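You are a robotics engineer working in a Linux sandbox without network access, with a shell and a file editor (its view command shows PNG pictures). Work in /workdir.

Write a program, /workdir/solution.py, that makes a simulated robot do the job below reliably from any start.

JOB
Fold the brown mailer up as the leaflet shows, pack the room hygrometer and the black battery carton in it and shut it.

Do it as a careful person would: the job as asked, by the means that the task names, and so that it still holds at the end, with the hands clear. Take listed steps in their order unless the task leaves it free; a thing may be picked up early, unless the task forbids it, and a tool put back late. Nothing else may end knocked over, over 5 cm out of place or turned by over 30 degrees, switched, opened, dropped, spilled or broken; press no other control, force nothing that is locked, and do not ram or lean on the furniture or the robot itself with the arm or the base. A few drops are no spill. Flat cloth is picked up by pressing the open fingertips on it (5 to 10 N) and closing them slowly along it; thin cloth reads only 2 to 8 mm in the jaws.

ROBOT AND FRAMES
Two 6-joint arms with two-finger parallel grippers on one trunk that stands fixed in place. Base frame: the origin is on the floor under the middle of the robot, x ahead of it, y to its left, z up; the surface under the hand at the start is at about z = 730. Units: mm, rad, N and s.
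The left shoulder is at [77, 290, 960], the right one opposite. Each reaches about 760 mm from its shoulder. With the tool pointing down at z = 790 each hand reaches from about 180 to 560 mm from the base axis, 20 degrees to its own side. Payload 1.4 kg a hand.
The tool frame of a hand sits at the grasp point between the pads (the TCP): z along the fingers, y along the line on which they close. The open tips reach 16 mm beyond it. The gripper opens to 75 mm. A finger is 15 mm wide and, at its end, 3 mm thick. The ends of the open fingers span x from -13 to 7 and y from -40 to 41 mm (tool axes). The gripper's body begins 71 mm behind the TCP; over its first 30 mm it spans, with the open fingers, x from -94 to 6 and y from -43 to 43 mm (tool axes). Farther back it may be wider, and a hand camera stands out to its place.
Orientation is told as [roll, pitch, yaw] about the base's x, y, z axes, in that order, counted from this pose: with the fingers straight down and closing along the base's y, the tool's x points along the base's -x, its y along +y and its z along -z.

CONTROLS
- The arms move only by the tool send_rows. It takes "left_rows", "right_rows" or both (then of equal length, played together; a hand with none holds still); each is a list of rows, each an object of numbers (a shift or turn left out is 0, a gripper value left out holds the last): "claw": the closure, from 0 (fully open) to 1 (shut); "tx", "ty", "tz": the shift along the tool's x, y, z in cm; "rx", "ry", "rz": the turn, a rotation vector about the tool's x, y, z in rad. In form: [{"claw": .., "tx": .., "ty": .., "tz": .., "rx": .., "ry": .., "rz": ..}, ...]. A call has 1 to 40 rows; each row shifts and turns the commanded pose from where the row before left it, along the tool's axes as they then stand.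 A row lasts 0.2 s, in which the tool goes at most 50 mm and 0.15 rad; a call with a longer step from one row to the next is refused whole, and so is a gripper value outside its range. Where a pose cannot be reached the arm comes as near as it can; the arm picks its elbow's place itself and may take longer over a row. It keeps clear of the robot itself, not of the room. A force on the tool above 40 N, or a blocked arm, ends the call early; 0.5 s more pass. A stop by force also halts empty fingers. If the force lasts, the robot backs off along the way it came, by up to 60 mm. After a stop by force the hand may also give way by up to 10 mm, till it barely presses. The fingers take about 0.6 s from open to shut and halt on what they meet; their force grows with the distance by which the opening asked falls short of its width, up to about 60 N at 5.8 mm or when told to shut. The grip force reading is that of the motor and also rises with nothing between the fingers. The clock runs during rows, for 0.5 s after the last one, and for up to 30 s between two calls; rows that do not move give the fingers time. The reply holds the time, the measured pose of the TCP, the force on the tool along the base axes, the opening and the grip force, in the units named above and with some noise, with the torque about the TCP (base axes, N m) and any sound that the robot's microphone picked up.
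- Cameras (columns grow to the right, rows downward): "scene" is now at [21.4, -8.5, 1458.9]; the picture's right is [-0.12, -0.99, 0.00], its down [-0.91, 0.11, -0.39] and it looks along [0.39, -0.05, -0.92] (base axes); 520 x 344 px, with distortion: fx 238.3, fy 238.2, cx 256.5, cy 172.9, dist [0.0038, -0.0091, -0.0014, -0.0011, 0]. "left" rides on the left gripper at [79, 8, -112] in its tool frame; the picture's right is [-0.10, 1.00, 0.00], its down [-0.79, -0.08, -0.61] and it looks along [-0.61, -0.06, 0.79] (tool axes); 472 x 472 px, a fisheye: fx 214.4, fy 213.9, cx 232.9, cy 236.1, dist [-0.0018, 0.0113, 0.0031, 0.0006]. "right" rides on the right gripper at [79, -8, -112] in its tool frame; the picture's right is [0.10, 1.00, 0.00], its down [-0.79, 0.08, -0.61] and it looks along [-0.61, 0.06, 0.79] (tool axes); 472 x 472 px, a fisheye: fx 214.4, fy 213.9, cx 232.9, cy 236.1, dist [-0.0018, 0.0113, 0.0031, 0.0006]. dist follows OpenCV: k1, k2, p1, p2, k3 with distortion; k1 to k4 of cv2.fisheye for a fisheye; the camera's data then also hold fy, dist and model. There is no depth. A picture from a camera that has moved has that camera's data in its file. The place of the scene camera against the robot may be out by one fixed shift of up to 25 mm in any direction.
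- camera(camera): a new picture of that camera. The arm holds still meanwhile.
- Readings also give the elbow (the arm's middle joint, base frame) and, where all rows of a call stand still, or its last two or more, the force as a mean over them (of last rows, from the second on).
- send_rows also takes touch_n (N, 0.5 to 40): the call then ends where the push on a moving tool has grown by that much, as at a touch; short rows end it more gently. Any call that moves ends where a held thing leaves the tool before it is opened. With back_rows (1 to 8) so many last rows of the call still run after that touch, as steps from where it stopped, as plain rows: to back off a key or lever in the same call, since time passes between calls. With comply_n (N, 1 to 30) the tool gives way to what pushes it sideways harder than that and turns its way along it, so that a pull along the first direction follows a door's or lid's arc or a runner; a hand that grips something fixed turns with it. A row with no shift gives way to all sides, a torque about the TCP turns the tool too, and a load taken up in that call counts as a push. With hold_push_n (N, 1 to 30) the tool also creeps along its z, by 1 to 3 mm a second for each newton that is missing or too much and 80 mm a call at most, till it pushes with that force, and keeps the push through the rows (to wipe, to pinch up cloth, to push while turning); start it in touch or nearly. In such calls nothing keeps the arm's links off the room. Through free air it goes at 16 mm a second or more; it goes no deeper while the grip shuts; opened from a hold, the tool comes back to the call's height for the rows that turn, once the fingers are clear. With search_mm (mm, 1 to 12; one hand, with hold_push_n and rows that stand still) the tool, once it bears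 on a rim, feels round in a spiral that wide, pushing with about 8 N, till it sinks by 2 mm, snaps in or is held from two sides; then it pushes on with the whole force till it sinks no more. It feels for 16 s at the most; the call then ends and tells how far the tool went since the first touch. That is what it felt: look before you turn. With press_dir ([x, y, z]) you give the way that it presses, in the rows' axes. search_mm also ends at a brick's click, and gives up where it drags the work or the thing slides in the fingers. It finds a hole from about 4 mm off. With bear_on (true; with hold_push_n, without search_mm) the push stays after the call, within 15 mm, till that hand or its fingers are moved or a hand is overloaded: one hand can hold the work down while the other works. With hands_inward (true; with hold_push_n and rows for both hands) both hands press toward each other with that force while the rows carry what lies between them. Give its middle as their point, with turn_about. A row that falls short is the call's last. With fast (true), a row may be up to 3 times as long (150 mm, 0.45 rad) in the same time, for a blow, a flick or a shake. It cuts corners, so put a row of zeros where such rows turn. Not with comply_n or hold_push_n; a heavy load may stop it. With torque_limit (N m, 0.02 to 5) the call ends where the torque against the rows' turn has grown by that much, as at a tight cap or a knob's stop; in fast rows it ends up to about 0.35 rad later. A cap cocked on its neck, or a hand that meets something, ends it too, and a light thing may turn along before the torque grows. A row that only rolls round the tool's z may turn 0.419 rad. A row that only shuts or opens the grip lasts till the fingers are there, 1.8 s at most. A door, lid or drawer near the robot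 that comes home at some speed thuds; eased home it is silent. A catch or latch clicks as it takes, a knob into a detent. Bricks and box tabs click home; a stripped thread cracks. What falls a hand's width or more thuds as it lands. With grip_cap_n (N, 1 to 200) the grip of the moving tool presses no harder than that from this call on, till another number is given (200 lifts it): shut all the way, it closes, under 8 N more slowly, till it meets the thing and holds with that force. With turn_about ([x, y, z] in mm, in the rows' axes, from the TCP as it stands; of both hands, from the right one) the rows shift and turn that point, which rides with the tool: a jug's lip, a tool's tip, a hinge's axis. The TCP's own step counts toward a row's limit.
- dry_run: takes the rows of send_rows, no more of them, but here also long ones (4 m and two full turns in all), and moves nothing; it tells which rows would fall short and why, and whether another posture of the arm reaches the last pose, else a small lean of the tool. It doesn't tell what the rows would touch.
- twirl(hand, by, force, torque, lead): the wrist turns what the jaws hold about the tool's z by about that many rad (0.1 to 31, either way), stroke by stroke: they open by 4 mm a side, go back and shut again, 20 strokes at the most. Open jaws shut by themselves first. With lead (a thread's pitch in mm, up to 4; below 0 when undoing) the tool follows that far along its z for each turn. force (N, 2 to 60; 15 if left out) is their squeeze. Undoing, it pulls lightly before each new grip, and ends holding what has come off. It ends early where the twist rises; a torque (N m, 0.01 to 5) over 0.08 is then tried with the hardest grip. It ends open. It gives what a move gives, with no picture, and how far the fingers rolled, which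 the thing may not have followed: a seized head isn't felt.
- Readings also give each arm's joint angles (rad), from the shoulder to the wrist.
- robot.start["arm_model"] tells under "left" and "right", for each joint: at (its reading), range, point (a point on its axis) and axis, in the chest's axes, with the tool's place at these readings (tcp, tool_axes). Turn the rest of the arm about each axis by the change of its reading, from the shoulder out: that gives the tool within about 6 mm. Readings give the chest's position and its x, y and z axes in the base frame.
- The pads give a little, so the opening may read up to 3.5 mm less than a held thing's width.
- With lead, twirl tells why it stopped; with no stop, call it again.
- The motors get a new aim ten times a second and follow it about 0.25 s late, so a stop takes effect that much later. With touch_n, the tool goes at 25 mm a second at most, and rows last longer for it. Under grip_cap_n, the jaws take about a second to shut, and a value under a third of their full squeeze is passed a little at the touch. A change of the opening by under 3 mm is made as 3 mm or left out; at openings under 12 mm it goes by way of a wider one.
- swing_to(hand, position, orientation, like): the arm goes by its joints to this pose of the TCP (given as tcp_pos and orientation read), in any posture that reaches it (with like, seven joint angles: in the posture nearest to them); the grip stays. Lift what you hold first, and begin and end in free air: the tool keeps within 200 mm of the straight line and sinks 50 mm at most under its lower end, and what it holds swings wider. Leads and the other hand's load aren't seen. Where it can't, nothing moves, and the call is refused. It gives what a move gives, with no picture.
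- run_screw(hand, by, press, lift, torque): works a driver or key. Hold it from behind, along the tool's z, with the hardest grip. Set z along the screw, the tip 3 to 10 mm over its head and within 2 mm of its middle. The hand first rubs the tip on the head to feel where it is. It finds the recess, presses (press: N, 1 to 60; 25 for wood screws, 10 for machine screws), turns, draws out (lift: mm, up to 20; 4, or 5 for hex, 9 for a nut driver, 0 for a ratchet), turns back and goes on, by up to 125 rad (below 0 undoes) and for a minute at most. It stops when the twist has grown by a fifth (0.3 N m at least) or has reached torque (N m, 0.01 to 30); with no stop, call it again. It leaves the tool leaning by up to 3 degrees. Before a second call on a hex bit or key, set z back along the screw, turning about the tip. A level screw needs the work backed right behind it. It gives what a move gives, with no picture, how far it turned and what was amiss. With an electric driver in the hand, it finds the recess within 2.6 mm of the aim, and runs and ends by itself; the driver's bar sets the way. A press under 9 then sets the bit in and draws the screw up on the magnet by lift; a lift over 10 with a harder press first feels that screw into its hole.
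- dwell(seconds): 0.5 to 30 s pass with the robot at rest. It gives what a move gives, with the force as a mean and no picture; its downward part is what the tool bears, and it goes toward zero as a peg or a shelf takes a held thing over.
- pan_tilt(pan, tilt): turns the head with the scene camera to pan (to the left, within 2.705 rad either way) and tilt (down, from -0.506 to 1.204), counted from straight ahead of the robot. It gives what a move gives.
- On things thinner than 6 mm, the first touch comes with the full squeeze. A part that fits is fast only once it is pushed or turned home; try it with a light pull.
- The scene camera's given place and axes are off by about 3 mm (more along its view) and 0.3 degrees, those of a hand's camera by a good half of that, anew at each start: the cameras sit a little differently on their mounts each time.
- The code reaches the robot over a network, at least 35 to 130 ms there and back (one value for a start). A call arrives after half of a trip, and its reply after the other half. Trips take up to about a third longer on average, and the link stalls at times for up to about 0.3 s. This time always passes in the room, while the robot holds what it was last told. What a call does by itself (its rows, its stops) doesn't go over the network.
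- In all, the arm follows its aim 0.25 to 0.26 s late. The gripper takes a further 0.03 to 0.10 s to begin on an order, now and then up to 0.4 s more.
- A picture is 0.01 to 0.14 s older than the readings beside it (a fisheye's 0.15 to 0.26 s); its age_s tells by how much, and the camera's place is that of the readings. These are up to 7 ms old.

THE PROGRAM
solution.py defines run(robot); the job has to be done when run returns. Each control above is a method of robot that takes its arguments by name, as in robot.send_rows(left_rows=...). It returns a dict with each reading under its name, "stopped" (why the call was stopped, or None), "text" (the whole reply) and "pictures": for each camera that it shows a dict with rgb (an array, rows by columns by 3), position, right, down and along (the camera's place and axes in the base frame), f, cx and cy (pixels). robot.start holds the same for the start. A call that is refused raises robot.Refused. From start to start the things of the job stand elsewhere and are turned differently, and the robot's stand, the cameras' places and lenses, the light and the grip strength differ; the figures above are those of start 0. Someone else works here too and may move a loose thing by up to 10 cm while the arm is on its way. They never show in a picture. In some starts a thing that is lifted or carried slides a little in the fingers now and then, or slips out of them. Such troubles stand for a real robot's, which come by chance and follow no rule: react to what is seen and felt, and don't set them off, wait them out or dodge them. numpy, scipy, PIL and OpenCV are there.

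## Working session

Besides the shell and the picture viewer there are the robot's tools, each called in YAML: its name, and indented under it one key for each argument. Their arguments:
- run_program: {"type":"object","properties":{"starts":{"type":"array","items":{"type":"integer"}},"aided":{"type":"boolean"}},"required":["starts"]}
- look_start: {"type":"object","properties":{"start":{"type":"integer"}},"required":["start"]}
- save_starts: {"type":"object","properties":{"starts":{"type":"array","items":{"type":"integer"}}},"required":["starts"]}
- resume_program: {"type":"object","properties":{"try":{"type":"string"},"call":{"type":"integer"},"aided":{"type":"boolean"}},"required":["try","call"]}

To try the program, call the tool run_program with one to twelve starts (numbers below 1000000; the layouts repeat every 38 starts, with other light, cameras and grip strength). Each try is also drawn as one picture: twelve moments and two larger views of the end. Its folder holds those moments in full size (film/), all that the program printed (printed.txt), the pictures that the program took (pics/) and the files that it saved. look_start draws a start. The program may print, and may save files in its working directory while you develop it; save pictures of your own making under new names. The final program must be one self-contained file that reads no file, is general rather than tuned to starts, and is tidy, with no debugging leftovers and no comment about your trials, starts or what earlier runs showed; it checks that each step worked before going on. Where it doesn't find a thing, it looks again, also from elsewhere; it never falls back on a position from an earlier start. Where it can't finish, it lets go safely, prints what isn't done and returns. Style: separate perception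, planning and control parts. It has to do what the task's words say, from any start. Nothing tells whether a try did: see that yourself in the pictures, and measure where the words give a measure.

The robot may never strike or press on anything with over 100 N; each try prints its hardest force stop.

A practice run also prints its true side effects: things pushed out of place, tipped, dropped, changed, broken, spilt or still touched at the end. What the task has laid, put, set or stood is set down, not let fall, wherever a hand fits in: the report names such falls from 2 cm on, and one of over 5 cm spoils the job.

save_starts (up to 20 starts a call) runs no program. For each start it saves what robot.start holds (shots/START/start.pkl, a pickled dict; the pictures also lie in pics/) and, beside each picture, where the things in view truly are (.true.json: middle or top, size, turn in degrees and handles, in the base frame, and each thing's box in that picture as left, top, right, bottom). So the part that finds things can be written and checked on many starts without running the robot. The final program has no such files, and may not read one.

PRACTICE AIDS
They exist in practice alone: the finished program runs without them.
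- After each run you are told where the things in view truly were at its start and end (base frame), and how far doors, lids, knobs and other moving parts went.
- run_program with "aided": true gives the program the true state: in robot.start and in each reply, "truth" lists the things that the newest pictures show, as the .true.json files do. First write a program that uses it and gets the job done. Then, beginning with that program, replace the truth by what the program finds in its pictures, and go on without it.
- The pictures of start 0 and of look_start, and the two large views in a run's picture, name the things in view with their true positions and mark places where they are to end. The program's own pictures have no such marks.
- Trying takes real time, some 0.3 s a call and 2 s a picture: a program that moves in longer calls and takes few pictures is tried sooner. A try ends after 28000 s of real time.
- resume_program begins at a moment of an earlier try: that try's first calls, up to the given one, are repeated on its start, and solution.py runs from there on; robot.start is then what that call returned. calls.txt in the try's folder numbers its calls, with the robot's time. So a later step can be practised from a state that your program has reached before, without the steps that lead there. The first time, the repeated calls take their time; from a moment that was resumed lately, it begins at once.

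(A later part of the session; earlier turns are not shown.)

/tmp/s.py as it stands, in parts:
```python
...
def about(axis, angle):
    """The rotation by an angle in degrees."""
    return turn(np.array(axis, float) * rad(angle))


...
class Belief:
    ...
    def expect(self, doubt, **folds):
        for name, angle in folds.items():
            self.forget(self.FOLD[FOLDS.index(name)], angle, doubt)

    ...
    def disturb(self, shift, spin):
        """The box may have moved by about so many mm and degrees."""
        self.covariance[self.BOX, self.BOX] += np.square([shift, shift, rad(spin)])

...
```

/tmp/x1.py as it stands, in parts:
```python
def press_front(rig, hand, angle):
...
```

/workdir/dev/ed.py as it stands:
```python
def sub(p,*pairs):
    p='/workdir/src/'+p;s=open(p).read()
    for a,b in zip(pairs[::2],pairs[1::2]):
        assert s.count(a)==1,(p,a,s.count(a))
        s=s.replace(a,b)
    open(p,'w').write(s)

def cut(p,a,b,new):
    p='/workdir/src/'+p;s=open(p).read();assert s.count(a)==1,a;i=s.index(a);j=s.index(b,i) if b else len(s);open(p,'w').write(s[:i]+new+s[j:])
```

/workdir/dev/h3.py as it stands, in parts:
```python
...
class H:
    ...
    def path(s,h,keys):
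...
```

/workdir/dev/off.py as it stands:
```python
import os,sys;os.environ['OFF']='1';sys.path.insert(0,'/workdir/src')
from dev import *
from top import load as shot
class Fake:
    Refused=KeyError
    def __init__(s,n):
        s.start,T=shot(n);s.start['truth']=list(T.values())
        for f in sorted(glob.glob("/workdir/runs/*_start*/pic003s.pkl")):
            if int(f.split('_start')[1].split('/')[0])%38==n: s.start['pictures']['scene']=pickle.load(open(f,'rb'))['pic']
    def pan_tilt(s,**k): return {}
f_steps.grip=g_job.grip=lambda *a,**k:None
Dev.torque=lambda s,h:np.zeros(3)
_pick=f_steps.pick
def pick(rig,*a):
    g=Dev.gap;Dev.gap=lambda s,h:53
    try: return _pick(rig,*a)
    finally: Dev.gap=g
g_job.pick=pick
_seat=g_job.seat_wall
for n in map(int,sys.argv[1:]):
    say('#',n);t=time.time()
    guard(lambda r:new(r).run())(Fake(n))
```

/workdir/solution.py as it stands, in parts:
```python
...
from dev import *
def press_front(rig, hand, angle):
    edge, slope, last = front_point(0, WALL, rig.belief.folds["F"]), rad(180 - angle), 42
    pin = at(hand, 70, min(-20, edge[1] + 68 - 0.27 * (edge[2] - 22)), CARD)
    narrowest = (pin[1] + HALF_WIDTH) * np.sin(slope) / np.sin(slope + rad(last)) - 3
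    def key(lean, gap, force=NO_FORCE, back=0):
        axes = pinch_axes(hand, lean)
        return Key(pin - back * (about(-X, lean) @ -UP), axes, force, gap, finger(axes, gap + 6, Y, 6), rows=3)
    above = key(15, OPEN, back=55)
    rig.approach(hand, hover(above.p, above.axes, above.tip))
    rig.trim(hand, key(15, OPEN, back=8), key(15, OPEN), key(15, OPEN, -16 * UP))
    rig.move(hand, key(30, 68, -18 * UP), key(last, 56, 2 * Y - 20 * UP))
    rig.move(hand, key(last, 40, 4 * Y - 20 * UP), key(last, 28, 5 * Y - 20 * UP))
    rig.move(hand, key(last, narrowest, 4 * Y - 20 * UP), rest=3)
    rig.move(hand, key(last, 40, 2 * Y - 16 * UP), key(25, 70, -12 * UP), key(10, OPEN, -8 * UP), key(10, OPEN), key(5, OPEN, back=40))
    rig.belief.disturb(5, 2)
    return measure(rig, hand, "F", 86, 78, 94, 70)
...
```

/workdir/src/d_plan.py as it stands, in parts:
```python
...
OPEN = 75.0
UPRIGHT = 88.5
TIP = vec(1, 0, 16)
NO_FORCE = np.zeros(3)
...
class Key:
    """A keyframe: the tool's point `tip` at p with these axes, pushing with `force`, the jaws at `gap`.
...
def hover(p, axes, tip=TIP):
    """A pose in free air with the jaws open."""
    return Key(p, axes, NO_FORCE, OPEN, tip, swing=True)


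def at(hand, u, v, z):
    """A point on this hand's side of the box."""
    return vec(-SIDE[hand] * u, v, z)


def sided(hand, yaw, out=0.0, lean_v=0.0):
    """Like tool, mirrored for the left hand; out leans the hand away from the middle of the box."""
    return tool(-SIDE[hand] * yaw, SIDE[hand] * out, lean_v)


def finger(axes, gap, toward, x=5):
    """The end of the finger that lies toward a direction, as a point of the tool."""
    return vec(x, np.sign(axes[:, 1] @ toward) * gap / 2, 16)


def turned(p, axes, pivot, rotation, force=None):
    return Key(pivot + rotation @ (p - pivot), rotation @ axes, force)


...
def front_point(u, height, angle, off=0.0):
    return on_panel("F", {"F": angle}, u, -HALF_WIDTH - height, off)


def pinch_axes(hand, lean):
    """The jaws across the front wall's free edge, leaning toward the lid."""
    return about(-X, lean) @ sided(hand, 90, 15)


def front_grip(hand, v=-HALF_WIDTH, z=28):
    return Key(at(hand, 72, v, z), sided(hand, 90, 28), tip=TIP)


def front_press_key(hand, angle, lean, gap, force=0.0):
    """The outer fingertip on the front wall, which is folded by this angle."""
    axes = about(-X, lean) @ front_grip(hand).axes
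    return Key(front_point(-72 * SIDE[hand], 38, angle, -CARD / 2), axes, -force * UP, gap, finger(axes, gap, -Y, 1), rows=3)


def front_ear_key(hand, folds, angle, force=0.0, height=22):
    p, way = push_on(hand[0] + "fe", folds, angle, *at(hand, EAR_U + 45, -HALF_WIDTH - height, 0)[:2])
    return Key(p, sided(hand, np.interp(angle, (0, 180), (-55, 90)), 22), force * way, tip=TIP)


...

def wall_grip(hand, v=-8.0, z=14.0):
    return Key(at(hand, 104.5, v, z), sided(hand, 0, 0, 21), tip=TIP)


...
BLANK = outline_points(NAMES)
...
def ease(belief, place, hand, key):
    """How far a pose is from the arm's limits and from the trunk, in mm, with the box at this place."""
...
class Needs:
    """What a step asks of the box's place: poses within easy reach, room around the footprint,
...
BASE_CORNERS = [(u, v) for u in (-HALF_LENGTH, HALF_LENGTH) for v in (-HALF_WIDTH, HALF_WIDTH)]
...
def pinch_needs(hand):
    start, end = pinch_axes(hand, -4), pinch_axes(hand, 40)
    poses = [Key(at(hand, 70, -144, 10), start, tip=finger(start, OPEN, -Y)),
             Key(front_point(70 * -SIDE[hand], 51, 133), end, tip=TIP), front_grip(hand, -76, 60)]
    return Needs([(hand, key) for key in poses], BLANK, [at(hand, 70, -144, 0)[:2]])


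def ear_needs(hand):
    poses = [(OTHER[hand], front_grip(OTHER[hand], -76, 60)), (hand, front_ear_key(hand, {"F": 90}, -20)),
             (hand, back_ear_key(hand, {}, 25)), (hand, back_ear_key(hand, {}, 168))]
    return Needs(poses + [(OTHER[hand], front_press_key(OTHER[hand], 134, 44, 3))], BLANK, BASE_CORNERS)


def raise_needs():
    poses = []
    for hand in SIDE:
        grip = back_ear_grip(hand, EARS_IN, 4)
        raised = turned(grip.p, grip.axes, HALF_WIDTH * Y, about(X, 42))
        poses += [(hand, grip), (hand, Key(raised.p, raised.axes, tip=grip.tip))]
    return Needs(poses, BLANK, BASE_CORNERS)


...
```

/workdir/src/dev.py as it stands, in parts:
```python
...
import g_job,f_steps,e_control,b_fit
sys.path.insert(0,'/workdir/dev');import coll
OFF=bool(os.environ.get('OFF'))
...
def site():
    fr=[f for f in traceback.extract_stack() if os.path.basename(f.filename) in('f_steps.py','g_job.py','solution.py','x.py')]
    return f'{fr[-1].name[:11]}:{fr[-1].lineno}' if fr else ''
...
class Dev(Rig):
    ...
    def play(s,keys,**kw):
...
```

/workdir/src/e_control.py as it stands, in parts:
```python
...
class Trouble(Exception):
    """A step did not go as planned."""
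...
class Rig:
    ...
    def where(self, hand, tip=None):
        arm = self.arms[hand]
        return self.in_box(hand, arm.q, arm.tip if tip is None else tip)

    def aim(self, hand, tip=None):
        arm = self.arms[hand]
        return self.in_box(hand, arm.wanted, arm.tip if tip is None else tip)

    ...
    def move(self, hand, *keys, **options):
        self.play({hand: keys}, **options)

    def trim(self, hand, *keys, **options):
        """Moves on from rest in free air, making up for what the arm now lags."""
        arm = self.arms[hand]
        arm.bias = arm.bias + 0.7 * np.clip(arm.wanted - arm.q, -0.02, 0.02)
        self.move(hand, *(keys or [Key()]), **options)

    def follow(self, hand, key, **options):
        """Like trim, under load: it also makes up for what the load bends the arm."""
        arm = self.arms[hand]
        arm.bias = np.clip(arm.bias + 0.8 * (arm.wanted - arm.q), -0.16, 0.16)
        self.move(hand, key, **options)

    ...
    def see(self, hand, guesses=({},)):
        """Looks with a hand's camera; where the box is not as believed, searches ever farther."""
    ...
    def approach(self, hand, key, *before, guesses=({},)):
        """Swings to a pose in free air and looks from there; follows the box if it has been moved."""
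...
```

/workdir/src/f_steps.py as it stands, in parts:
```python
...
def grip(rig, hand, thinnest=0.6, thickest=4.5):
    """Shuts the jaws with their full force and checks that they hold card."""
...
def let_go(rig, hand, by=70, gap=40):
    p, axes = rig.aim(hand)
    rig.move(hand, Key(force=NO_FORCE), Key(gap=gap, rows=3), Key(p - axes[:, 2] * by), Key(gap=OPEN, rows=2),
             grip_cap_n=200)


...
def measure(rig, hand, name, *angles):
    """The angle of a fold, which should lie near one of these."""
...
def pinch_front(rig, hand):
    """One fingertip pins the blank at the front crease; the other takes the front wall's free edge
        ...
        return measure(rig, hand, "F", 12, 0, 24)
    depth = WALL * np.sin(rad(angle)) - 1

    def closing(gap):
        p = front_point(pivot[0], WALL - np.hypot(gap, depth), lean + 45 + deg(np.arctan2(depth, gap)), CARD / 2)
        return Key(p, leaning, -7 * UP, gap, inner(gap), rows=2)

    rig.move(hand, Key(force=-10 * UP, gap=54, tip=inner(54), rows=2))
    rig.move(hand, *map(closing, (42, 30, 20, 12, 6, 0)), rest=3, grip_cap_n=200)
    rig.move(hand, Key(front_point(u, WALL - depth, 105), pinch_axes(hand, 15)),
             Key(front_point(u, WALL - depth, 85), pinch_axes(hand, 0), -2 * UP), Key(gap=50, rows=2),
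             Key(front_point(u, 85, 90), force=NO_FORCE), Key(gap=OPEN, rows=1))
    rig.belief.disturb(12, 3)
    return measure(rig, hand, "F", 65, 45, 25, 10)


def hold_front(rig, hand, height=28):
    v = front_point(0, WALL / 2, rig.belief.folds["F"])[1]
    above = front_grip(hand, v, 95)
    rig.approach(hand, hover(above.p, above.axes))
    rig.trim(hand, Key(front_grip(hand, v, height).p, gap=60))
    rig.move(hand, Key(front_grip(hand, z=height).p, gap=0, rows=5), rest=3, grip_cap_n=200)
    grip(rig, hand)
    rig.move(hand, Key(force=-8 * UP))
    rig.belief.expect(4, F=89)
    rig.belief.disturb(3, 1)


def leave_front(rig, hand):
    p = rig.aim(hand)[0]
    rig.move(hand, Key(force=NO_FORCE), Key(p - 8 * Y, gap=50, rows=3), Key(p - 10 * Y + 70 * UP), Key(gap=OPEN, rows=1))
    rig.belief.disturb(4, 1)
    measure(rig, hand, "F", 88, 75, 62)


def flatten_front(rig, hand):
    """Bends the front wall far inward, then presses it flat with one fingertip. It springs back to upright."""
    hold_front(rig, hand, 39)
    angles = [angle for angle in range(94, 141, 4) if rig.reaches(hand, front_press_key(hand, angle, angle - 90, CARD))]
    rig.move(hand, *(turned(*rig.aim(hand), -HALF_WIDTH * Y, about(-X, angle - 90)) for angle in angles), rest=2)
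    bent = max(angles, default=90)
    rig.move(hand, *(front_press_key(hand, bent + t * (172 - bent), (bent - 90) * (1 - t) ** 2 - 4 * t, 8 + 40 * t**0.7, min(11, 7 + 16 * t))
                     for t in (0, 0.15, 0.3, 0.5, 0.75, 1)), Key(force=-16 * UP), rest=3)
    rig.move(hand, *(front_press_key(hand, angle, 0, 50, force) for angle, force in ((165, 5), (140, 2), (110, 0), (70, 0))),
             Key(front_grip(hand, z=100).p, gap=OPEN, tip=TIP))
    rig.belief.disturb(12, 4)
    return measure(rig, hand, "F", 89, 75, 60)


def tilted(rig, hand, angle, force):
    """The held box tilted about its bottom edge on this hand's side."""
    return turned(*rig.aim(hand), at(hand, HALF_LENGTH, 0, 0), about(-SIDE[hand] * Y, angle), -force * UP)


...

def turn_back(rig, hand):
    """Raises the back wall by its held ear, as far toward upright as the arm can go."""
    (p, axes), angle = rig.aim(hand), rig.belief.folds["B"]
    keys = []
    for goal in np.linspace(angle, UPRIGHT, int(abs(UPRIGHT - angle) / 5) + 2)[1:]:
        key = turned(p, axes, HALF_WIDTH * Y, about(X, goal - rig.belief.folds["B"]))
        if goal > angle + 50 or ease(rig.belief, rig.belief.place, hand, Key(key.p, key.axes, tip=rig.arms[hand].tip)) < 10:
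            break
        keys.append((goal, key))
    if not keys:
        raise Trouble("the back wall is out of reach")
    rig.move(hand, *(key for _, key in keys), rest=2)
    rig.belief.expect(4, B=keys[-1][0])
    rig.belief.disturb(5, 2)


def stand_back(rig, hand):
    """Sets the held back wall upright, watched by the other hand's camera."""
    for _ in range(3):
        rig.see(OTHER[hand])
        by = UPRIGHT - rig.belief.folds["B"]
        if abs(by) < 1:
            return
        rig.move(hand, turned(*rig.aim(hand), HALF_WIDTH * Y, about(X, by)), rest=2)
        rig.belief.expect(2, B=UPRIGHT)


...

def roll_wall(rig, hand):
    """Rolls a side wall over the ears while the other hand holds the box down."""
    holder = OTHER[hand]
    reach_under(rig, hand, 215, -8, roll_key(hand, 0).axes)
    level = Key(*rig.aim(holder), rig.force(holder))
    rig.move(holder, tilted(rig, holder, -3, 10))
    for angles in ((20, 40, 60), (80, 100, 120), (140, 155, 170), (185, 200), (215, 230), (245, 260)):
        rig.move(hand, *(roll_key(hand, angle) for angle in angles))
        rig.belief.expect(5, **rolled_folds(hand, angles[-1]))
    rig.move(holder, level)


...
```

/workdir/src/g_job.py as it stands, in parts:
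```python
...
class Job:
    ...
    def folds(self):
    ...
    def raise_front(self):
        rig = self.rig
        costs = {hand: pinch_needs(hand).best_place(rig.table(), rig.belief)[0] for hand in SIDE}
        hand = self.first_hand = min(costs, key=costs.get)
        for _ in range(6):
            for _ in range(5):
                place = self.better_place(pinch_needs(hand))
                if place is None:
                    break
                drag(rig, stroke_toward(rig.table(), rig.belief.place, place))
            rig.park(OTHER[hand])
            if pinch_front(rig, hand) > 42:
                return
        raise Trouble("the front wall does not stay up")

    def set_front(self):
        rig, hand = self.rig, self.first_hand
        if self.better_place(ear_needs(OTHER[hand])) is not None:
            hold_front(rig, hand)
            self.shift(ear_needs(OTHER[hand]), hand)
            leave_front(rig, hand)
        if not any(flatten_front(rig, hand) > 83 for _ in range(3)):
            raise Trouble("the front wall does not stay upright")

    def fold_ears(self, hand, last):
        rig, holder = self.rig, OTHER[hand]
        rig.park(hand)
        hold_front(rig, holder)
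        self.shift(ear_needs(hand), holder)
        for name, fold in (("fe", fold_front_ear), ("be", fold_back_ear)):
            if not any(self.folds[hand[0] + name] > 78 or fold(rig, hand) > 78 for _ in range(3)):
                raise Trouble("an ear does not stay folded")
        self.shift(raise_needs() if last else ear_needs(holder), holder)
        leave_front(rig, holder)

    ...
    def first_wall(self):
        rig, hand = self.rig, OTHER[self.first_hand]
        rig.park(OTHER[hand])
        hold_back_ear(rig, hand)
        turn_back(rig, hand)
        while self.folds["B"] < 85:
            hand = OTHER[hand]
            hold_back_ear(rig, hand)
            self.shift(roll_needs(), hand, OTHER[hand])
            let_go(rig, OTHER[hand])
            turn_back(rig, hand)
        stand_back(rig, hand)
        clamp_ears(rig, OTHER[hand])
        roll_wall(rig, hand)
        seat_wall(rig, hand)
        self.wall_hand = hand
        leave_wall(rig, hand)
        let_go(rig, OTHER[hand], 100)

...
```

```bash
cd /workdir; cat > /tmp/e3.py <<'EOF'
import sys; sys.path.insert(0,'/workdir/dev')
from ed import sub, cut
E,F,G,D='e_control.py','f_steps.py','g_job.py','d_plan.py'
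cut(D,'def front_press_key(','def front_ear_key(','''def front_press_key(hand, v, lean, gap, force=NO_FORCE, back=0):
    """The jaws across the front wall, with the inner fingertip on the bottom at v."""
    axes = pinch_axes(hand, lean)
    return Key(at(hand, 70, v, CARD) + back * about(-X, lean) @ UP, axes, force, gap, finger(axes, gap + 6, Y, 6), rows=3)


''')
sub(D,'''Key(front_point(70 * -SIDE[hand], 51, 133), end, tip=TIP), front_grip(hand, -76, 60)]''','''Key(front_point(70 * -SIDE[hand], 51, 133), end, tip=TIP), front_grip(hand, -76, 60),
             front_press_key(hand, -26, 42, 56)]''')
sub(D,'''    return Needs(poses + [(OTHER[hand], front_press_key(OTHER[hand], 134, 44, 3))], BLANK, BASE_CORNERS)''','''    return Needs(poses, BLANK, BASE_CORNERS)''')
cut(F,'def flatten_front(','def tilted(','''def press_front(rig, hand):
    """One fingertip pins the bottom while the other bends the front wall in as far as it goes."""
    edge = front_point(0, WALL, rig.belief.folds["F"])
    v = min(-24, edge[1] + 74 - 0.27 * edge[2])

    def key(*how, back=0):
        return front_press_key(hand, v, *how, back=back)

    above = key(15, OPEN, back=55)
    rig.approach(hand, hover(above.p, above.axes, above.tip))
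    rig.trim(hand, key(15, OPEN, back=8), key(15, OPEN), key(15, OPEN, -16 * UP), key(30, 68, -18 * UP),
             key(42, 56, 2 * Y - 20 * UP), key(42, 40, 4 * Y - 20 * UP), key(42, 28, 5 * Y - 20 * UP),
             key(42, 0.42 * (v + HALF_WIDTH) - 3, 6 * Y - 20 * UP), rest=8)
    rig.move(hand, key(42, 40, 2 * Y - 16 * UP), key(25, 70, -12 * UP), key(10, OPEN, -8 * UP), key(10, OPEN), key(5, OPEN, back=80))
    rig.belief.disturb(5, 2)
    return measure(rig, hand, "F", 78, 70, 86)


''')
sub(F,'''(42, 30, 20, 12, 6, 0)), rest=3, grip_cap_n=200)''','''(42, 30, 20, 12, 6, 0)), rest=8, grip_cap_n=200)''')
sub(F,'''measure(rig, hand, "F", 65, 45, 25, 10)''','''measure(rig, hand, "F", 70, 50, 30, 10)''')
sub(F,'''def hold_front(rig, hand, height=28):''','''def hold_front(rig, hand):''')
sub(F,'''front_grip(hand, v, height).p''','''front_grip(hand, v).p''')
sub(F,'''front_grip(hand, z=height).p''','''front_grip(hand).p''')
sub(F,'''measure(rig, hand, "F", 88, 75, 62)''','''measure(rig, hand, "F", 78, 70, 86)''')
cut(F,'def stand_back(','def roll_wall(','''def back_key(rig, hand, angle):
    """The hand that holds a back ear, once it has turned the back wall to this angle."""
    return turned(*rig.aim(hand), HALF_WIDTH * Y, about(X, angle - rig.belief.folds["B"]))


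def match_back(rig, hand):
    """Gives the held back wall the lean of the front wall, watched by the other hand's camera."""
    for _ in range(3):
        rig.see(OTHER[hand])
        angle = rig.belief.folds["F"]
        if abs(angle - rig.belief.folds["B"]) < 2:
            return
        rig.move(hand, back_key(rig, hand, angle), rest=2)
        rig.belief.expect(2, B=angle)


def clamp_ears(rig, hand):
    """Takes both ears of one side in one grip and draws them down till the front and the back wall
    stand upright. The other hand can then let the back wall go."""
    holder, axes = OTHER[hand], sided(hand, 0, 0, 22)
    rig.approach(hand, hover(at(hand, 105, 0, 18) - 95 * axes[:, 2], axes))
    match_back(rig, holder)
    drop = 60 * rad(UPRIGHT - rig.belief.folds["F"])
    rig.trim(hand, Key(at(hand, 105, 0, 8 + drop), gap=30), rest=2)
    rig.trim(hand, Key(gap=0), rest=6, grip_cap_n=12)
    low, upright = rig.where(hand)[0] - drop * UP, back_key(rig, holder, UPRIGHT)
    rig.play({hand: [Key(low, force=-5 * UP, rows=4)], holder: [Key(upright.p, upright.axes, rows=4)]}, rest=2)
    for _ in range(3):
        if abs(rig.where(hand)[0][2] - low[2]) > 1:
            rig.follow(hand, Key(), rest=2)
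    grip(rig, hand, thickest=7)
    rig.move(hand, Key(force=-8 * UP))
    let_go(rig, holder)
    rig.belief.expect(3, F=UPRIGHT)
    if min(measure(rig, holder, "B", UPRIGHT, 70, 40), rig.belief.folds["F"]) < 83:
        raise Trouble("the walls slipped in the grip")


''')
cut(F,'def turn_back(','def back_key(','''def turn_back(rig, hand):
    """Raises the back wall by its held ear, as far toward the front wall's angle as the arm can go."""
    angle, last, keys = rig.belief.folds["B"], rig.belief.folds["F"], []
    for goal in np.linspace(angle, last, int(abs(last - angle) / 5) + 2)[1:]:
        key = back_key(rig, hand, goal)
        key.tip = rig.arms[hand].tip
        if goal > angle + 50 or ease(rig.belief, rig.belief.place, hand, key) < 10:
            break
        keys.append((goal, key))
    if not keys:
        raise Trouble("the back wall is out of reach")
    rig.move(hand, *(key for _, key in keys), rest=2)
    rig.belief.expect(4, B=keys[-1][0])
    rig.belief.disturb(5, 2)


''')
cut(G,'    def set_front(self):','    def fold_ears(','''    def set_front(self):
        if self.folds["F"] < 55:
            self.raise_front()
        if not any(press_front(self.rig, self.first_hand) > least for least in (77, 75, 72)):
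            raise Trouble("the front wall does not stay up")

''')
sub(G,'if pinch_front(rig, hand) > 42:','if pinch_front(rig, hand) > 55:')
sub(G,'while self.folds["B"] < 85:','while self.folds["B"] < self.folds["F"] - 3:')
sub(G,'''        stand_back(rig, hand)
''','')
sub('dev.py','flatten_front','press_front')
EOF
python3 /tmp/e3.py; V=1 PC=8 CL=8 python3 dev/off.py 33 2>&1 | cut -c1-150 | grep -v '^==\|wedge_tuck:\|better_pl'; grep -h -A12 'mark.* first_wall' runs/078_start24/log.txt | cut -c1-150 | head -0; grep -h -B22 'mark.*clamp_ears' runs/078_start24/log.txt | cut -c1-140
```

```text
# 33
   raise_front:47 place 360,100,-90 cost 0+0 here 316,45,-85 75+103 edge 192
   raise_front:47 place 360,60,-95 cost 0+1 here 316,45,-85 51+61 edge 192
turn_back:295 PANEL 2 cam F 105,50,47
let_go:24 clear 8,82,74 101,-6,89
let_go:24 PANEL 7 cam F 101,-6,89
reach_under:230 PANEL 4 fin lfe -260,-8,55
carry:137 PANEL -1 body L -44,32,14
hold_wing:504 PANEL 7 fin lw -96,-3,149
!! The mailer is folded, packed and shut. 
END 205 lt=0 lo=0 li=0 rfe=-0 lbe=0 ro=0 F=0 rt=0 lfe=-0 ri=0 rbe=0 lw=0
135 LOOK r q0.61 c1 n114 tip 66,-75,101 box2,5,2,y0  F~76(75)
== mark 135 first_wall 388,21,-83 t236
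136 first_wall:80 l -468,-62,239 e1,-2,-1 F-1,2,1 g75 box2,5,2,y0   
137 hold_back_e:206 r 108,89,85 e0,-2,0 F3,-5,0 g74 box2,5,2,y0   
138 LOOK r q0.55 c4 n127 tip 109,88,85 box2,4,2,y0 
139 hold_back_e:208 r 105,91,45 e0,1,1 F2,-2,0 g9 box2,4,2,y0   
140 grip:17 r 105,91,45 e0,1,1 F2,-4,0 g2/58 box8,5,2,y0 rbe=93  
141 hold_back_e:211 r 104,91,42 e-1,1,-2 F-2,3,11 g2/58 box8,5,2,y0   
142 turn_back:226 r 102,48,42 e-3,-2,-4 F0,-2,10 g2/58 box8,6,1,y0 B=49  
143 hold_back_e:206 l -103,51,87 e3,0,-2 F-1,-5,1 g75 box9,6,1,y0   
144 LOOK l q0.52 c2 n103 tip -108,49,86 box4,3,1,y-0 
145 hold_back_e:208 l -106,48,45 e-2,-2,-2 F-2,-4,1 g9 box4,3,1,y-0   
146 grip:17 l -102,49,46 e3,-1,-1 F-2,-4,-1 g2/58 box3,3,2,y-1 lbe=93  
147 hold_back_e:211 l -103,50,44 e2,0,-3 F0,-2,10 g2/58 box3,3,1,y-1   
   better_plac:20 place 390,20,-90 cost 0+0 here 392,18,-83 2+0 edge 212
148 let_go:24 r 97,-7,89 e-1,3,1 F-1,3,-2 g75 box3,3,2,y-1 rbe=87  
149 turn_back:226 l -102,25,24 e3,1,-3 F0,0,8 g2/58 box3,3,1,y-1 B=88  
150 LOOK r q0.62 c1 n52 tip 101,-3,88 box7,6,1,y-0  rbe~93(87)
151 stand:239 l -99,27,23 e3,2,-2 r0,-3,2 F-1,0,5 g2/58 box7,6,1,y-0 B=90  
152 LOOK r q0.62 c2 n55 tip 101,-3,89 box7,7,1,y-0  rbe~95(87)
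153 stand:239 l -99,27,21 e3,2,-3 r0,-3,2 F0,1,6 g2/58 box7,7,1,y-0 B=92  
154 LOOK r q0.62 c0 n49 tip 101,-3,88 box7,6,1,y-0  rbe~96(87)
== mark 154   clamp_ears 388,21,-84 t273
```

```bash
cd /workdir; cat > /tmp/e4.py <<'EOF'
import sys; sys.path.insert(0,'/workdir/dev')
from ed import sub, cut
E,F,G,D='e_control.py','f_steps.py','g_job.py','d_plan.py'
sub(D,'''def wall_grip(''','''def side_view(hand):
    """A pose from which the hand's camera looks along the front and the back wall."""
    return hover(at(hand, 160, -20, 110), sided(hand, 90, 28))


def wall_grip(''')
cut(F,'def match_back(','def clamp_ears(','''def match_back(rig, hand):
    """Gives the held back wall the lean of the front wall, watched by the other hand's camera."""
    rig.belief.expect(3, F=rig.belief.folds["F"])
    rig.approach(OTHER[hand], side_view(OTHER[hand]))
    for _ in range(2):
        angle = rig.belief.folds["F"]
        if abs(angle - rig.belief.folds["B"]) > 2.5:
            rig.move(hand, back_key(rig, hand, angle), rest=2)
            measure(rig, OTHER[hand], "B", angle)


''')
sub(F,'''    rig.approach(hand, hover(at(hand, 105, 0, 18) - 95 * axes[:, 2], axes))
    match_back(rig, holder)
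''','''    match_back(rig, holder)
    rig.approach(hand, hover(at(hand, 105, 0, 18) - 85 * axes[:, 2], axes))
''')
sub(F,'''    rig.belief.expect(3, F=UPRIGHT)
    if min(measure(rig, holder, "B", UPRIGHT, 70, 40), rig.belief.folds["F"]) < 83:''','''    rig.belief.expect(4, F=UPRIGHT, B=UPRIGHT)
    rig.approach(holder, side_view(holder), guesses=[{}, {"B": 70}, {"B": 48}, {"F": 78}])
    if min(rig.belief.folds["F"], rig.belief.folds["B"]) < 83:''')
EOF
python3 /tmp/e4.py; PC=8 CL=8 python3 dev/off.py 33 2 2>&1 | cut -c1-150 | grep -v '^==\|wedge_tuck:\|better_pl'; cp dev/full.py solution.py
```

```text
# 33
turn_back:295 PANEL 2 cam F 105,50,47
let_go:24 clear 8,82,74 101,-6,89
let_go:24 PANEL 7 cam F 101,-6,89
match_back:308 PANEL 0 fin rfe 160,-20,110
clamp_ears:334 PANEL 7 fin lfe -160,-20,110
carry:137 PANEL -1 body L -44,32,14
hold_wing:505 PANEL 7 fin lw -96,-3,149
!! The mailer is folded, packed and shut. 
END 207 lt=0 lo=0 li=0 rfe=-0 lbe=0 ro=0 F=0 rt=0 lfe=-0 ri=0 rbe=0 lw=0
# 2
turn_back:295 PANEL 2 cam F -105,50,47
let_go:24 clear 8,82,74 -101,-6,89
let_go:24 PANEL 7 cam F -101,-6,89
match_back:308 PANEL 0 fin lfe -160,-20,110
clamp_ears:334 PANEL 7 fin rfe 160,-20,110
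carry:137 PANEL -1 body L 104,32,14
fold_wing:492 clear 155,196,3 183,92,198
fold_wing:494 clear 293,140,3 133,92,148
hold_lid:481 clear 243,602,3 146,67,250
!! The mailer is folded, packed and shut. 
END 205 ro=0 rt=0 ri=0 lfe=-0 rfe=-0 rbe=0 F=0 lo=0 B=-0 lt=0 li=0 rw=0
```

```bash
cd /workdir; cat > /tmp/e4.py <<'EOF'
import sys; sys.path.insert(0,'/workdir/dev')
from ed import sub, cut
E,F,G,D='e_control.py','f_steps.py','g_job.py','d_plan.py'
sub(D,'at(hand, 160, -20, 110)','at(hand, 160, -20, 120)')
sub(F,'''def match_back(''','''def look_along(rig, hand, guesses=({},)):
    rig.approach(hand, side_view(hand), Key(side_view(hand).p, tip=TIP, pace=35), guesses=guesses)


def match_back(''')
sub(F,'rig.approach(OTHER[hand], side_view(OTHER[hand]))','look_along(rig, OTHER[hand])')
sub(F,'rig.approach(holder, side_view(holder), guesses=[','look_along(rig, holder, [')
EOF
python3 /tmp/e4.py; PC=8 CL=8 python3 dev/off.py 33 2>&1 | cut -c1-150 | grep -v '^==\|wedge_tuck:\|better_pl'; cp dev/full.py solution.py
```

```text
# 33
turn_back:295 PANEL 2 cam F 105,50,47
let_go:24 clear 8,82,74 101,-6,89
let_go:24 PANEL 7 cam F 101,-6,89
look_along:306 clear -14,104,61 160,-20,120
carry:137 PANEL -1 body L -44,32,14
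hold_wing:509 PANEL 7 fin lw -96,-3,149
!! The mailer is folded, packed and shut. 
END 207 lt=0 lo=0 li=0 rfe=-0 lbe=0 ro=0 F=0 rt=0 lfe=-0 ri=0 rbe=0 lw=0
```

run_program:
  starts: [24,16,2,27]
  aided: true

```text
start 24: the program ran to its end; ended at 420 s after 230 calls; force stops 3, the hardest at 48 N; side effects: none; picture: runs/082_start24/film.png
truly, at the start (base frame, mm): brown mailer middle [359.0, 28.0, 731.0], turned -87.0 degrees; room hygrometer middle [452.0, 359.0, 740.0], turned 58.0 degrees; brown mailer inside top [363.0, 28.0, 733.0], turned -87.0 degrees; black battery carton middle [382.0, -278.0, 738.0], turned 76.0 degrees; brown mailer left wall top middle [348.0, 202.0, 731.0], turned to 0.0 degrees (shut 90.0, open 0.0); brown mailer left outer wall middle [351.0, 167.0, 731.0], turned to 0.0 degrees (shut 90.0, open 0.0); brown mailer left inner wall middle [346.0, 236.0, 731.0], turned to 0.0 degrees (shut 90.0, open 0.0); brown mailer left front ear middle [254.0, 156.0, 731.0], turned to -0.0 degrees (shut 90.0, open 0.0); brown mailer left back ear middle [447.0, 168.0, 731.0], turned to 0.0 degrees (shut 90.0, open 0.0); brown mailer right front ear middle [270.0, -113.0, 731.0], turned to -0.0 degrees (shut 90.0, open 0.0); brown mailer right wall top middle [369.0, -147.0, 731.0], turned to 0.0 degrees (shut 90.0, open 0.0); brown mailer right outer wall middle [367.0, -112.0, 731.0], turned to 0.0 degrees (shut 90.0, open 0.0); brown mailer right inner wall middle [371.0, -181.0, 731.0], turned to 0.0 degrees (shut 90.0, open 0.0); brown mailer right back ear middle [463.0, -101.0, 731.0], turned to 0.0 degrees (shut 90.0, open 0.0); brown mailer front wall middle [261.0, 22.0, 731.0], turned to 0.0 degrees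 (shut 90.0, open 0.0); brown mailer back wall middle [457.0, 34.0, 731.0], turned to -0.0 degrees (shut 90.0, open 0.0)
truly, at the end (base frame, mm): brown mailer middle [490.0, 12.0, 732.0], turned -87.0 degrees; room hygrometer middle [452.0, 359.0, 740.0], turned 58.0 degrees; brown mailer inside top [494.0, 12.0, 733.0], turned -87.0 degrees; black battery carton middle [382.0, -278.0, 738.0], turned 76.0 degrees; blue plug middle [474.0, -450.0, 736.0], turned 0.0 degrees; shield roof middle [495.0, 498.0, 738.0], turned -90.0 degrees; spacer middle [484.0, 600.0, 743.0], turned -90.0 degrees; red plug middle [513.0, -478.0, 736.0], turned 0.0 degrees; spacer middle [528.0, 600.0, 743.0], turned -90.0 degrees; yellow plug middle [552.0, -450.0, 736.0], turned 0.0 degrees; thumb nut middle [568.0, 470.0, 737.0], turned -90.0 degrees; thumb nut middle [568.0, 530.0, 737.0], turned -90.0 degrees; right peg strip middle [550.0, 600.0, 736.0], turned -90.0 degrees; green plug middle [591.0, -480.0, 735.0], turned 0.0 degrees; spacer middle [572.0, 600.0, 743.0], turned -90.0 degrees; shield base middle [515.0, 710.0, 787.0], turned -90.0 degrees
truly, parts that move: brown mailer left wall top turns from 90 (shut) to 0 (open) degrees: 0 at the start, 0 to 0.3 on the way, 0.3 at the end; brown mailer left outer wall turns from 90 (shut) to 0 (open) degrees: 0 at the start, -0.1 to 0.6 on the way, -0 at the end; brown mailer left inner wall turns from 90 (shut) to 0 (open) degrees: 0 at the start, 0 to 0.2 on the way, 0.2 at the end; brown mailer left front ear turns from 90 (shut) to 0 (open) degrees: -0 at the start, -0.5 to -0 on the way, -0.5 at the end; brown mailer left back ear turns from 90 (shut) to 0 (open) degrees: 0 at the start, 0 to 0.9 on the way, 0.8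 at the end; brown mailer right front ear turns from 90 (shut) to 0 (open) degrees: -0 at the start, -3.3 to -0 on the way, -0.5 at the end; brown mailer right wall top turns from 90 (shut) to 0 (open) degrees: 0 at the start, 0 to 0.1 on the way, 0 at the end; brown mailer right outer wall turns from 90 (shut) to 0 (open) degrees: 0 at the start, 0 to 0.2 on the way, -0 at the end

start 16: the program ran to its end; ended at 623 s after 311 calls; force stops 0; side effects: none; picture: runs/082_start16/film.png
truly, at the start (base frame, mm): brown mailer middle [425.0, 52.0, 731.0], turned 161.0 degrees; room hygrometer middle [396.0, 329.0, 740.0], turned -5.0 degrees; brown mailer inside top [423.0, 49.0, 733.0], turned 161.0 degrees; black battery carton middle [415.0, -328.0, 738.0], turned 134.0 degrees; brown mailer right outer wall middle [292.0, 97.0, 731.0], turned to 0.0 degrees (shut 90.0, open 0.0); brown mailer right wall top middle [259.0, 108.0, 731.0], turned to 0.0 degrees (shut 90.0, open 0.0); brown mailer right front ear middle [328.0, 187.0, 731.0], turned to -0.0 degrees (shut 90.0, open 0.0); brown mailer right inner wall middle [226.0, 119.0, 731.0], turned to 0.0 degrees (shut 90.0, open 0.0); brown mailer right lid wing middle [248.0, -95.0, 731.0], turned to 0.0 degrees (shut 90.0, open 0.0); brown mailer right back ear middle [266.0, 4.0, 731.0], turned to 0.0 degrees (shut 90.0, open 0.0); brown mailer front wall middle [456.0, 145.0, 731.0], turned to 0.0 degrees (shut 90.0, open 0.0); brown mailer lid middle [362.0, -132.0, 731.0], turned to 0.0 degrees (shut 90.0, open 0.0); brown mailer back wall middle [393.0, -41.0, 731.0], turned to -0.0 degrees (shut 90.0, open 0.0); brown mailer tuck flap middle [333.0, -220.0, 731.0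], turned to -0.0 degrees (shut 90.0, open 0.0); brown mailer left lid wing middle [476.0, -172.0, 731.0], turned to 0.0 degrees (shut 90.0, open 0.0); brown mailer left outer wall middle [557.0, 7.0, 731.0], turned to 0.0 degrees (shut 90.0, open 0.0)
truly, at the end (base frame, mm): brown mailer middle [400.0, 55.0, 731.0], turned -97.0 degrees; room hygrometer middle [399.0, 339.0, 740.0], turned -7.0 degrees; brown mailer inside top [404.0, 55.0, 733.0], turned -97.0 degrees; black battery carton middle [415.0, -328.0, 738.0], turned 134.0 degrees; blue plug middle [474.0, -500.0, 736.0], turned 0.0 degrees; spacer middle [484.0, 550.0, 743.0], turned -90.0 degrees; shield roof middle [495.0, 448.0, 738.0], turned -90.0 degrees; red plug middle [513.0, -528.0, 736.0], turned 0.0 degrees; spacer middle [528.0, 550.0, 743.0], turned -90.0 degrees; brown mailer left inner wall middle [426.0, 263.0, 732.0], turned to 0.0 degrees (shut 90.0, open 0.0); yellow plug middle [552.0, -500.0, 736.0], turned 0.0 degrees; right peg strip middle [550.0, 550.0, 736.0], turned -90.0 degrees; thumb nut middle [568.0, 480.0, 737.0], turned -90.0 degrees; brown mailer left wall top middle [421.0, 229.0, 732.0], turned to -0.0 degrees (shut 90.0, open 0.0); shield base middle [515.0, 660.0, 787.0], turned -90.0 degrees; thumb nut middle [568.0, 420.0, 737.0], turned -90.0 degrees
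truly, parts that move: brown mailer right outer wall turns from 90 (shut) to 0 (open) degrees: 0 at the start, 0 to 90.4 on the way, 14.2 at the end; brown mailer right wall top turns from 90 (shut) to 0 (open) degrees: 0 at the start, 0 to 73.7 on the way, 35.7 at the end; brown mailer right front ear turns from 90 (shut) to 0 (open) degrees: -0 at the start, -7.4 to 166.3 on the way, 68.6 at the end; brown mailer right inner wall turns from 90 (shut) to 0 (open) degrees: 0 at the start, 0 to 113.5 on the way, 58.8 at the end; brown mailer right lid wing turns from 90 (shut) to 0 (open) degrees: 0 at the start, -1.9 to 1.2 on the way, -1.3 at the end; brown mailer right back ear turns from 90 (shut) to 0 (open) degrees: 0 at the start, 0 to 172 on the way, 89.6 at the end; brown mailer front wall turns from 90 (shut) to 0 (open) degrees: 0 at the start, 0 to 140.1 on the way, 77.1 at the end; brown mailer lid turns from 90 (shut) to 0 (open) degrees: 0 at the start, -3.3 to 0.2 on the way, -0 at the end

start 2: the program ran to its end; ended at 749 s after 334 calls; force stops 0; side effects: none; picture: runs/082_start2/film.png
truly, at the start (base frame, mm): brown mailer middle [386.0, -88.0, 731.0], turned -110.0 degrees; room hygrometer middle [356.0, 325.0, 740.0], turned 175.0 degrees; brown mailer inside top [390.0, -89.0, 733.0], turned -110.0 degrees; black battery carton middle [393.0, -377.0, 738.0], turned -125.0 degrees; brown mailer right outer wall middle [337.0, -219.0, 731.0], turned to 0.0 degrees (shut 90.0, open 0.0); brown mailer right wall top middle [325.0, -252.0, 731.0], turned to 0.0 degrees (shut 90.0, open 0.0); brown mailer right inner wall middle [314.0, -284.0, 731.0], turned to 0.0 degrees (shut 90.0, open 0.0); brown mailer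 left front ear middle [342.0, 72.0, 731.0], turned to -0.0 degrees (shut 90.0, open 0.0); brown mailer right front ear middle [249.0, -181.0, 731.0], turned to -0.0 degrees (shut 90.0, open 0.0); brown mailer right back ear middle [430.0, -248.0, 731.0], turned to 0.0 degrees (shut 90.0, open 0.0); brown mailer front wall middle [294.0, -54.0, 731.0], turned to 0.0 degrees (shut 90.0, open 0.0); brown mailer left outer wall middle [434.0, 43.0, 731.0], turned to 0.0 degrees (shut 90.0, open 0.0); brown mailer back wall middle [478.0, -122.0, 731.0], turned to -0.0 degrees (shut 90.0, open 0.0); brown mailer left wall top middle [447.0, 76.0, 731.0], turned to 0.0 degrees (shut 90.0, open 0.0); brown mailer left inner wall middle [458.0, 108.0, 731.0], turned to 0.0 degrees (shut 90.0, open 0.0); brown mailer right lid wing middle [528.0, -269.0, 731.0], turned to 0.0 degrees (shut 90.0, open 0.0)
truly, at the end (base frame, mm): brown mailer middle [418.0, -68.0, 731.0], turned -89.0 degrees; room hygrometer middle [410.0, -24.0, 743.0], turned 2.0 degrees; brown mailer inside top [422.0, -68.0, 733.0], turned -89.0 degrees; black battery carton middle [410.0, -109.0, 741.0], turned 2.0 degrees; blue plug middle [424.0, -500.0, 736.0], turned 0.0 degrees; spacer middle [434.0, 550.0, 743.0], turned -90.0 degrees; shield roof middle [445.0, 448.0, 738.0], turned -90.0 degrees; red plug middle [463.0, -528.0, 736.0], turned 0.0 degrees; spacer middle [478.0, 550.0, 743.0], turned -90.0 degrees; yellow plug middle [502.0, -500.0, 736.0], turned 0.0 degrees; right peg strip middle [500.0, 550.0, 736.0], turned -90.0 degrees; thumb nut middle [518.0, 480.0, 737.0], turned -90.0 degrees; thumb nut middle [518.0, 420.0, 737.0], turned -90.0 degrees; spacer middle [522.0, 550.0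, 743.0], turned -90.0 degrees; shield base middle [465.0, 660.0, 787.0], turned -90.0 degrees; green plug middle [541.0, -530.0, 735.0], turned 0.0 degrees
truly, parts that move: brown mailer right outer wall turns from 90 (shut) to 0 (open) degrees: 0 at the start, 0 to 90.4 on the way, 89.6 at the end; brown mailer right wall top turns from 90 (shut) to 0 (open) degrees: 0 at the start, 0 to 98.8 on the way, 82 at the end; brown mailer right inner wall turns from 90 (shut) to 0 (open) degrees: 0 at the start, 0 to 110.6 on the way, 97.3 at the end; brown mailer left front ear turns from 90 (shut) to 0 (open) degrees: -0 at the start, -7.9 to 172 on the way, 89.6 at the end; brown mailer right front ear turns from 90 (shut) to 0 (open) degrees: -0 at the start, -7.9 to 172 on the way, 89.6 at the end; brown mailer right back ear turns from 90 (shut) to 0 (open) degrees: 0 at the start, 0 to 170.6 on the way, 89.6 at the end; brown mailer front wall turns from 90 (shut) to 0 (open) degrees: 0 at the start, 0 to 140.2 on the way, 89.5 at the end; brown mailer left outer wall turns from 90 (shut) to 0 (open) degrees: 0 at the start, 0 to 90.4 on the way, 89.6 at the end

start 27: the program ran to its end; ended at 506 s after 260 calls; force stops 1, the hardest at 62 N; side effects: none; picture: runs/082_start27/film.png
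truly, at the start (base frame, mm): brown mailer middle [376.0, 4.0, 731.0], turned -113.0 degrees; room hygrometer middle [303.0, 449.0, 740.0], turned -52.0 degrees; brown mailer inside top [380.0, 3.0, 733.0], turned -113.0 degrees; black battery carton middle [409.0, -296.0, 738.0], turned 21.0 degrees; brown mailer right outer wall middle [321.0, -124.0, 731.0], turned to 0.0 degrees (shut 90.0, open 0.0); brown mailer right wall top middle [307.0, -156.0, 731.0], turned to 0.0 degrees (shut 90.0, open 0.0); brown mailer right front ear middle [234.0, -81.0, 731.0], turned to -0.0 degrees (shut 90.0, open 0.0); brown mailer right inner wall middle [293.0, -188.0, 731.0], turned to 0.0 degrees (shut 90.0, open 0.0); brown mailer right back ear middle [412.0, -158.0, 731.0], turned to 0.0 degrees (shut 90.0, open 0.0); brown mailer front wall middle [286.0, 43.0, 731.0], turned to 0.0 degrees (shut 90.0, open 0.0); brown mailer back wall middle [466.0, -34.0, 731.0], turned to -0.0 degrees (shut 90.0, open 0.0); brown mailer left front ear middle [340.0, 166.0, 731.0], turned to -0.0 degrees (shut 90.0, open 0.0); brown mailer right lid wing middle [509.0, -184.0, 731.0], turned to 0.0 degrees (shut 90.0, open 0.0); brown mailer left outer wall middle [431.0, 133.0, 731.0], turned to 0.0 degrees (shut 90.0, open 0.0); brown mailer lid middle [555.0, -72.0, 731.0], turned to 0.0 degrees (shut 90.0, open 0.0); brown mailer left wall top middle [445.0, 165.0, 731.0], turned to 0.0 degrees (shut 90.0, open 0.0)
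truly, at the end (base frame, mm): brown mailer middle [255.0, -252.0, 731.0], turned -78.0 degrees; room hygrometer middle [208.0, -209.0, 743.0], turned -168.0 degrees; brown mailer inside top [259.0, -252.0, 733.0], turned -78.0 degrees; black battery carton middle [407.0, -343.0, 738.0], turned 10.0 degrees; brown mailer right lid wing middle [344.0, -357.0, 861.0], turned to 1.2 degrees (shut 90.0, open 0.0); brown mailer right wall top middle [277.0, -355.0, 795.0], turned to 82.0 degrees (shut 90.0, open 0.0); brown mailer right outer wall middle [277.0, -359.0, 763.0], turned to 89.6 degrees (shut 90.0, open 0.0); brown mailer tuck flap middle [321.0, -239.0, 952.0], turned to -0.2 degrees (shut 90.0, open 0.0); brown mailer right inner wall middle [276.0, -352.0, 764.0], turned to 97.3 degrees (shut 90.0, open 0.0); brown mailer lid middle [320.0, -239.0, 859.0], turned to -1.4 degrees (shut 90.0, open 0.0); blue plug middle [424.0, -400.0, 736.0], turned 0.0 degrees; shield roof middle [445.0, 548.0, 738.0], turned -90.0 degrees; brown mailer front wall middle [190.0, -266.0, 763.0], turned to 89.5 degrees (shut 90.0, open 0.0); red plug middle [463.0, -428.0, 736.0], turned 0.0 degrees; brown mailer back wall middle [320.0, -239.0, 763.0], turned to 90.8 degrees (shut 90.0, open 0.0); spacer middle [434.0, 650.0, 743.0], turned -90.0 degrees
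truly, parts that move: brown mailer right outer wall turns from 90 (shut) to 0 (open) degrees: 0 at the start, 0 to 90.4 on the way, 89.6 at the end; brown mailer right wall top turns from 90 (shut) to 0 (open) degrees: 0 at the start, 0 to 98.6 on the way, 82 at the end; brown mailer right front ear turns from 90 (shut) to 0 (open) degrees: -0 at the start, -5.3 to 171.3 on the way, 89.6 at the end; brown mailer right inner wall turns from 90 (shut) to 0 (open) degrees: 0 at the start, 0 to 109.2 on the way, 97.3 at the end; brown mailer right back ear turns from 90 (shut) to 0 (open) degrees: 0 at the start, 0 to 166.3 on the way, 89.6 at the end; brown mailer front wall turns from 90 (shut) to 0 (open) degrees: 0 at the start, 0 to 138.5 on the way, 89.5 at the end; brown mailer back wall turns from 90 (shut) to 0 (open) degrees: -0 at the start, -0.3 to 91.2 on the way, 90.8 at the end; brown mailer left front ear turns from 90 (shut) to 0 (open) degrees: -0 at the start, -5.3 to 170.6 on the way, 89.6 at the end
```

```bash
cd /workdir; grep '!!\|EXC\|END' runs/082_*/log.txt | cut -c10-230
```

```text
start16/log.txt:!! Trouble in rolling one side wall: the right wall did not click in ['first_wall:96', 'seat_wall:373']
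start16/log.txt:!! Trouble in rolling one side wall: stopped in row 7 (right hand): the arm was blocked; the commanded pose is now the measured one ['first_wall:94', 'clamp_ears:327', 'trim:184', 'move:178']
start16/log.txt:!! Trouble in rolling one side wall: the walls slipped in the grip ['first_wall:94', 'clamp_ears:340']
start16/log.txt:!! Trouble in rolling one side wall: the walls slipped in the grip ['first_wall:94', 'clamp_ears:340']
start16/log.txt:!! Not done: rolling one side wall; rolling the other side wall; packing the hygrometer; packing the battery carton; folding the lid's wings; shutting the lid 
start16/log.txt:END 311 ro=14 rt=36 rfe=69 ri=59 rw=-1 rbe=90 F=77 L=-0 B=45 T=-0 lw=1 lo=0 lbe=90 lfe=89 lt=-0 li=0
start2/log.txt:!! Trouble in shutting the lid: stopped in row 31 (right hand): the arm was blocked; the commanded pose is now the measured one ['shut:151', 'crease_tuck:537', 'move:178', 'play:160']
start2/log.txt:!! Trouble in shutting the lid: stopped in row 20 (right hand): the arm was blocked; the commanded pose is now the measured one ['shut:151', 'crease_tuck:537', 'move:178', 'play:160']
start2/log.txt:!! Trouble in shutting the lid: stopped in row 20 (right hand): the arm was blocked; the commanded pose is now the measured one ['shut:151', 'crease_tuck:537', 'move:178', 'play:160']
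start2/log.txt:!! Trouble in shutting the lid: stopped in row 20 (right hand): the arm was blocked; the commanded pose is now the measured one ['shut:151', 'crease_tuck:537', 'move:178', 'play:160']
start2/log.txt:!! Not done: shutting the lid 
start2/log.txt:END 334 ro=90 rt=82 ri=97 lfe=90 rfe=90 rbe=90 F=90 lo=90 B=90 lt=81 li=99 rw=93 lbe=90 L=2 lw=89 T=27
start24/log.txt:!! Trouble in raising the front wall: stopped in row 6 (left hand): the force on the tool passed its limit at 40 N (the readings are from after the stop); the commanded pose is now the measured one ['raise
start24/log.txt:!! Trouble in setting the front wall upright: stopped in row 8 (right hand): the arm was blocked (hand on something outside); the commanded pose is now the measured one ['set_front:63', '<genexpr>:63', 'pr
start24/log.txt:!! Trouble in setting the front wall upright: stopped in row 14 (right hand): the force on the tool passed its limit at 48 N (the readings are from after the stop); the commanded pose is now the measured [
start24/log.txt:!! Trouble in setting the front wall upright: the right hand cannot reach far enough ['set_front:63', '<genexpr>:63', 'press_front:214', 'trim:184']
start24/log.txt:!! Trouble in setting the front wall upright: stopped in row 24 (right hand): the force on the tool passed its limit at 40 N (the readings are from after the stop); the commanded pose is now the measured [
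start24/log.txt:!! Not done: setting the front wall upright; folding the ears of one side; folding the ears of the other side; rolling one side wall; rolling the other side wall; packing the hygrometer; packing the batt 
start24/log.txt:END 230 lt=0 lo=-0 li=0 lfe=-0 lbe=1 rfe=-0 rt=0 ro=-0 ri=0 rbe=0 F=76 B=-0 lw=0 L=-0 rw=0
start27/log.txt:!! Trouble in packing the hygrometer: the room hygrometer does not lie in the box ['pack_hygrometer:133', 'pack:130']
start27/log.txt:!! Trouble in packing the hygrometer: stopped in row 15 (left hand): the force on the tool passed its limit at 62 N (the readings are from after the stop); the commanded pose is now the measured one ['pack
start27/log.txt:!! Trouble in packing the hygrometer: the room hygrometer does not lie in the box ['pack_hygrometer:133', 'pack:130']
start27/log.txt:!! Trouble in packing the hygrometer: the room hygrometer does not lie in the box ['pack_hygrometer:133', 'pack:130']
start27/log.txt:!! Not done: packing the hygrometer; packing the battery carton; folding the lid's wings; shutting the lid 
start27/log.txt:END 260 ro=90 rt=82 rfe=90 ri=97 rbe=90 F=90 B=91 lfe=90 rw=1 lo=90 L=-1 lt=85 li=94 lbe=90 lw=1 T=-0
```

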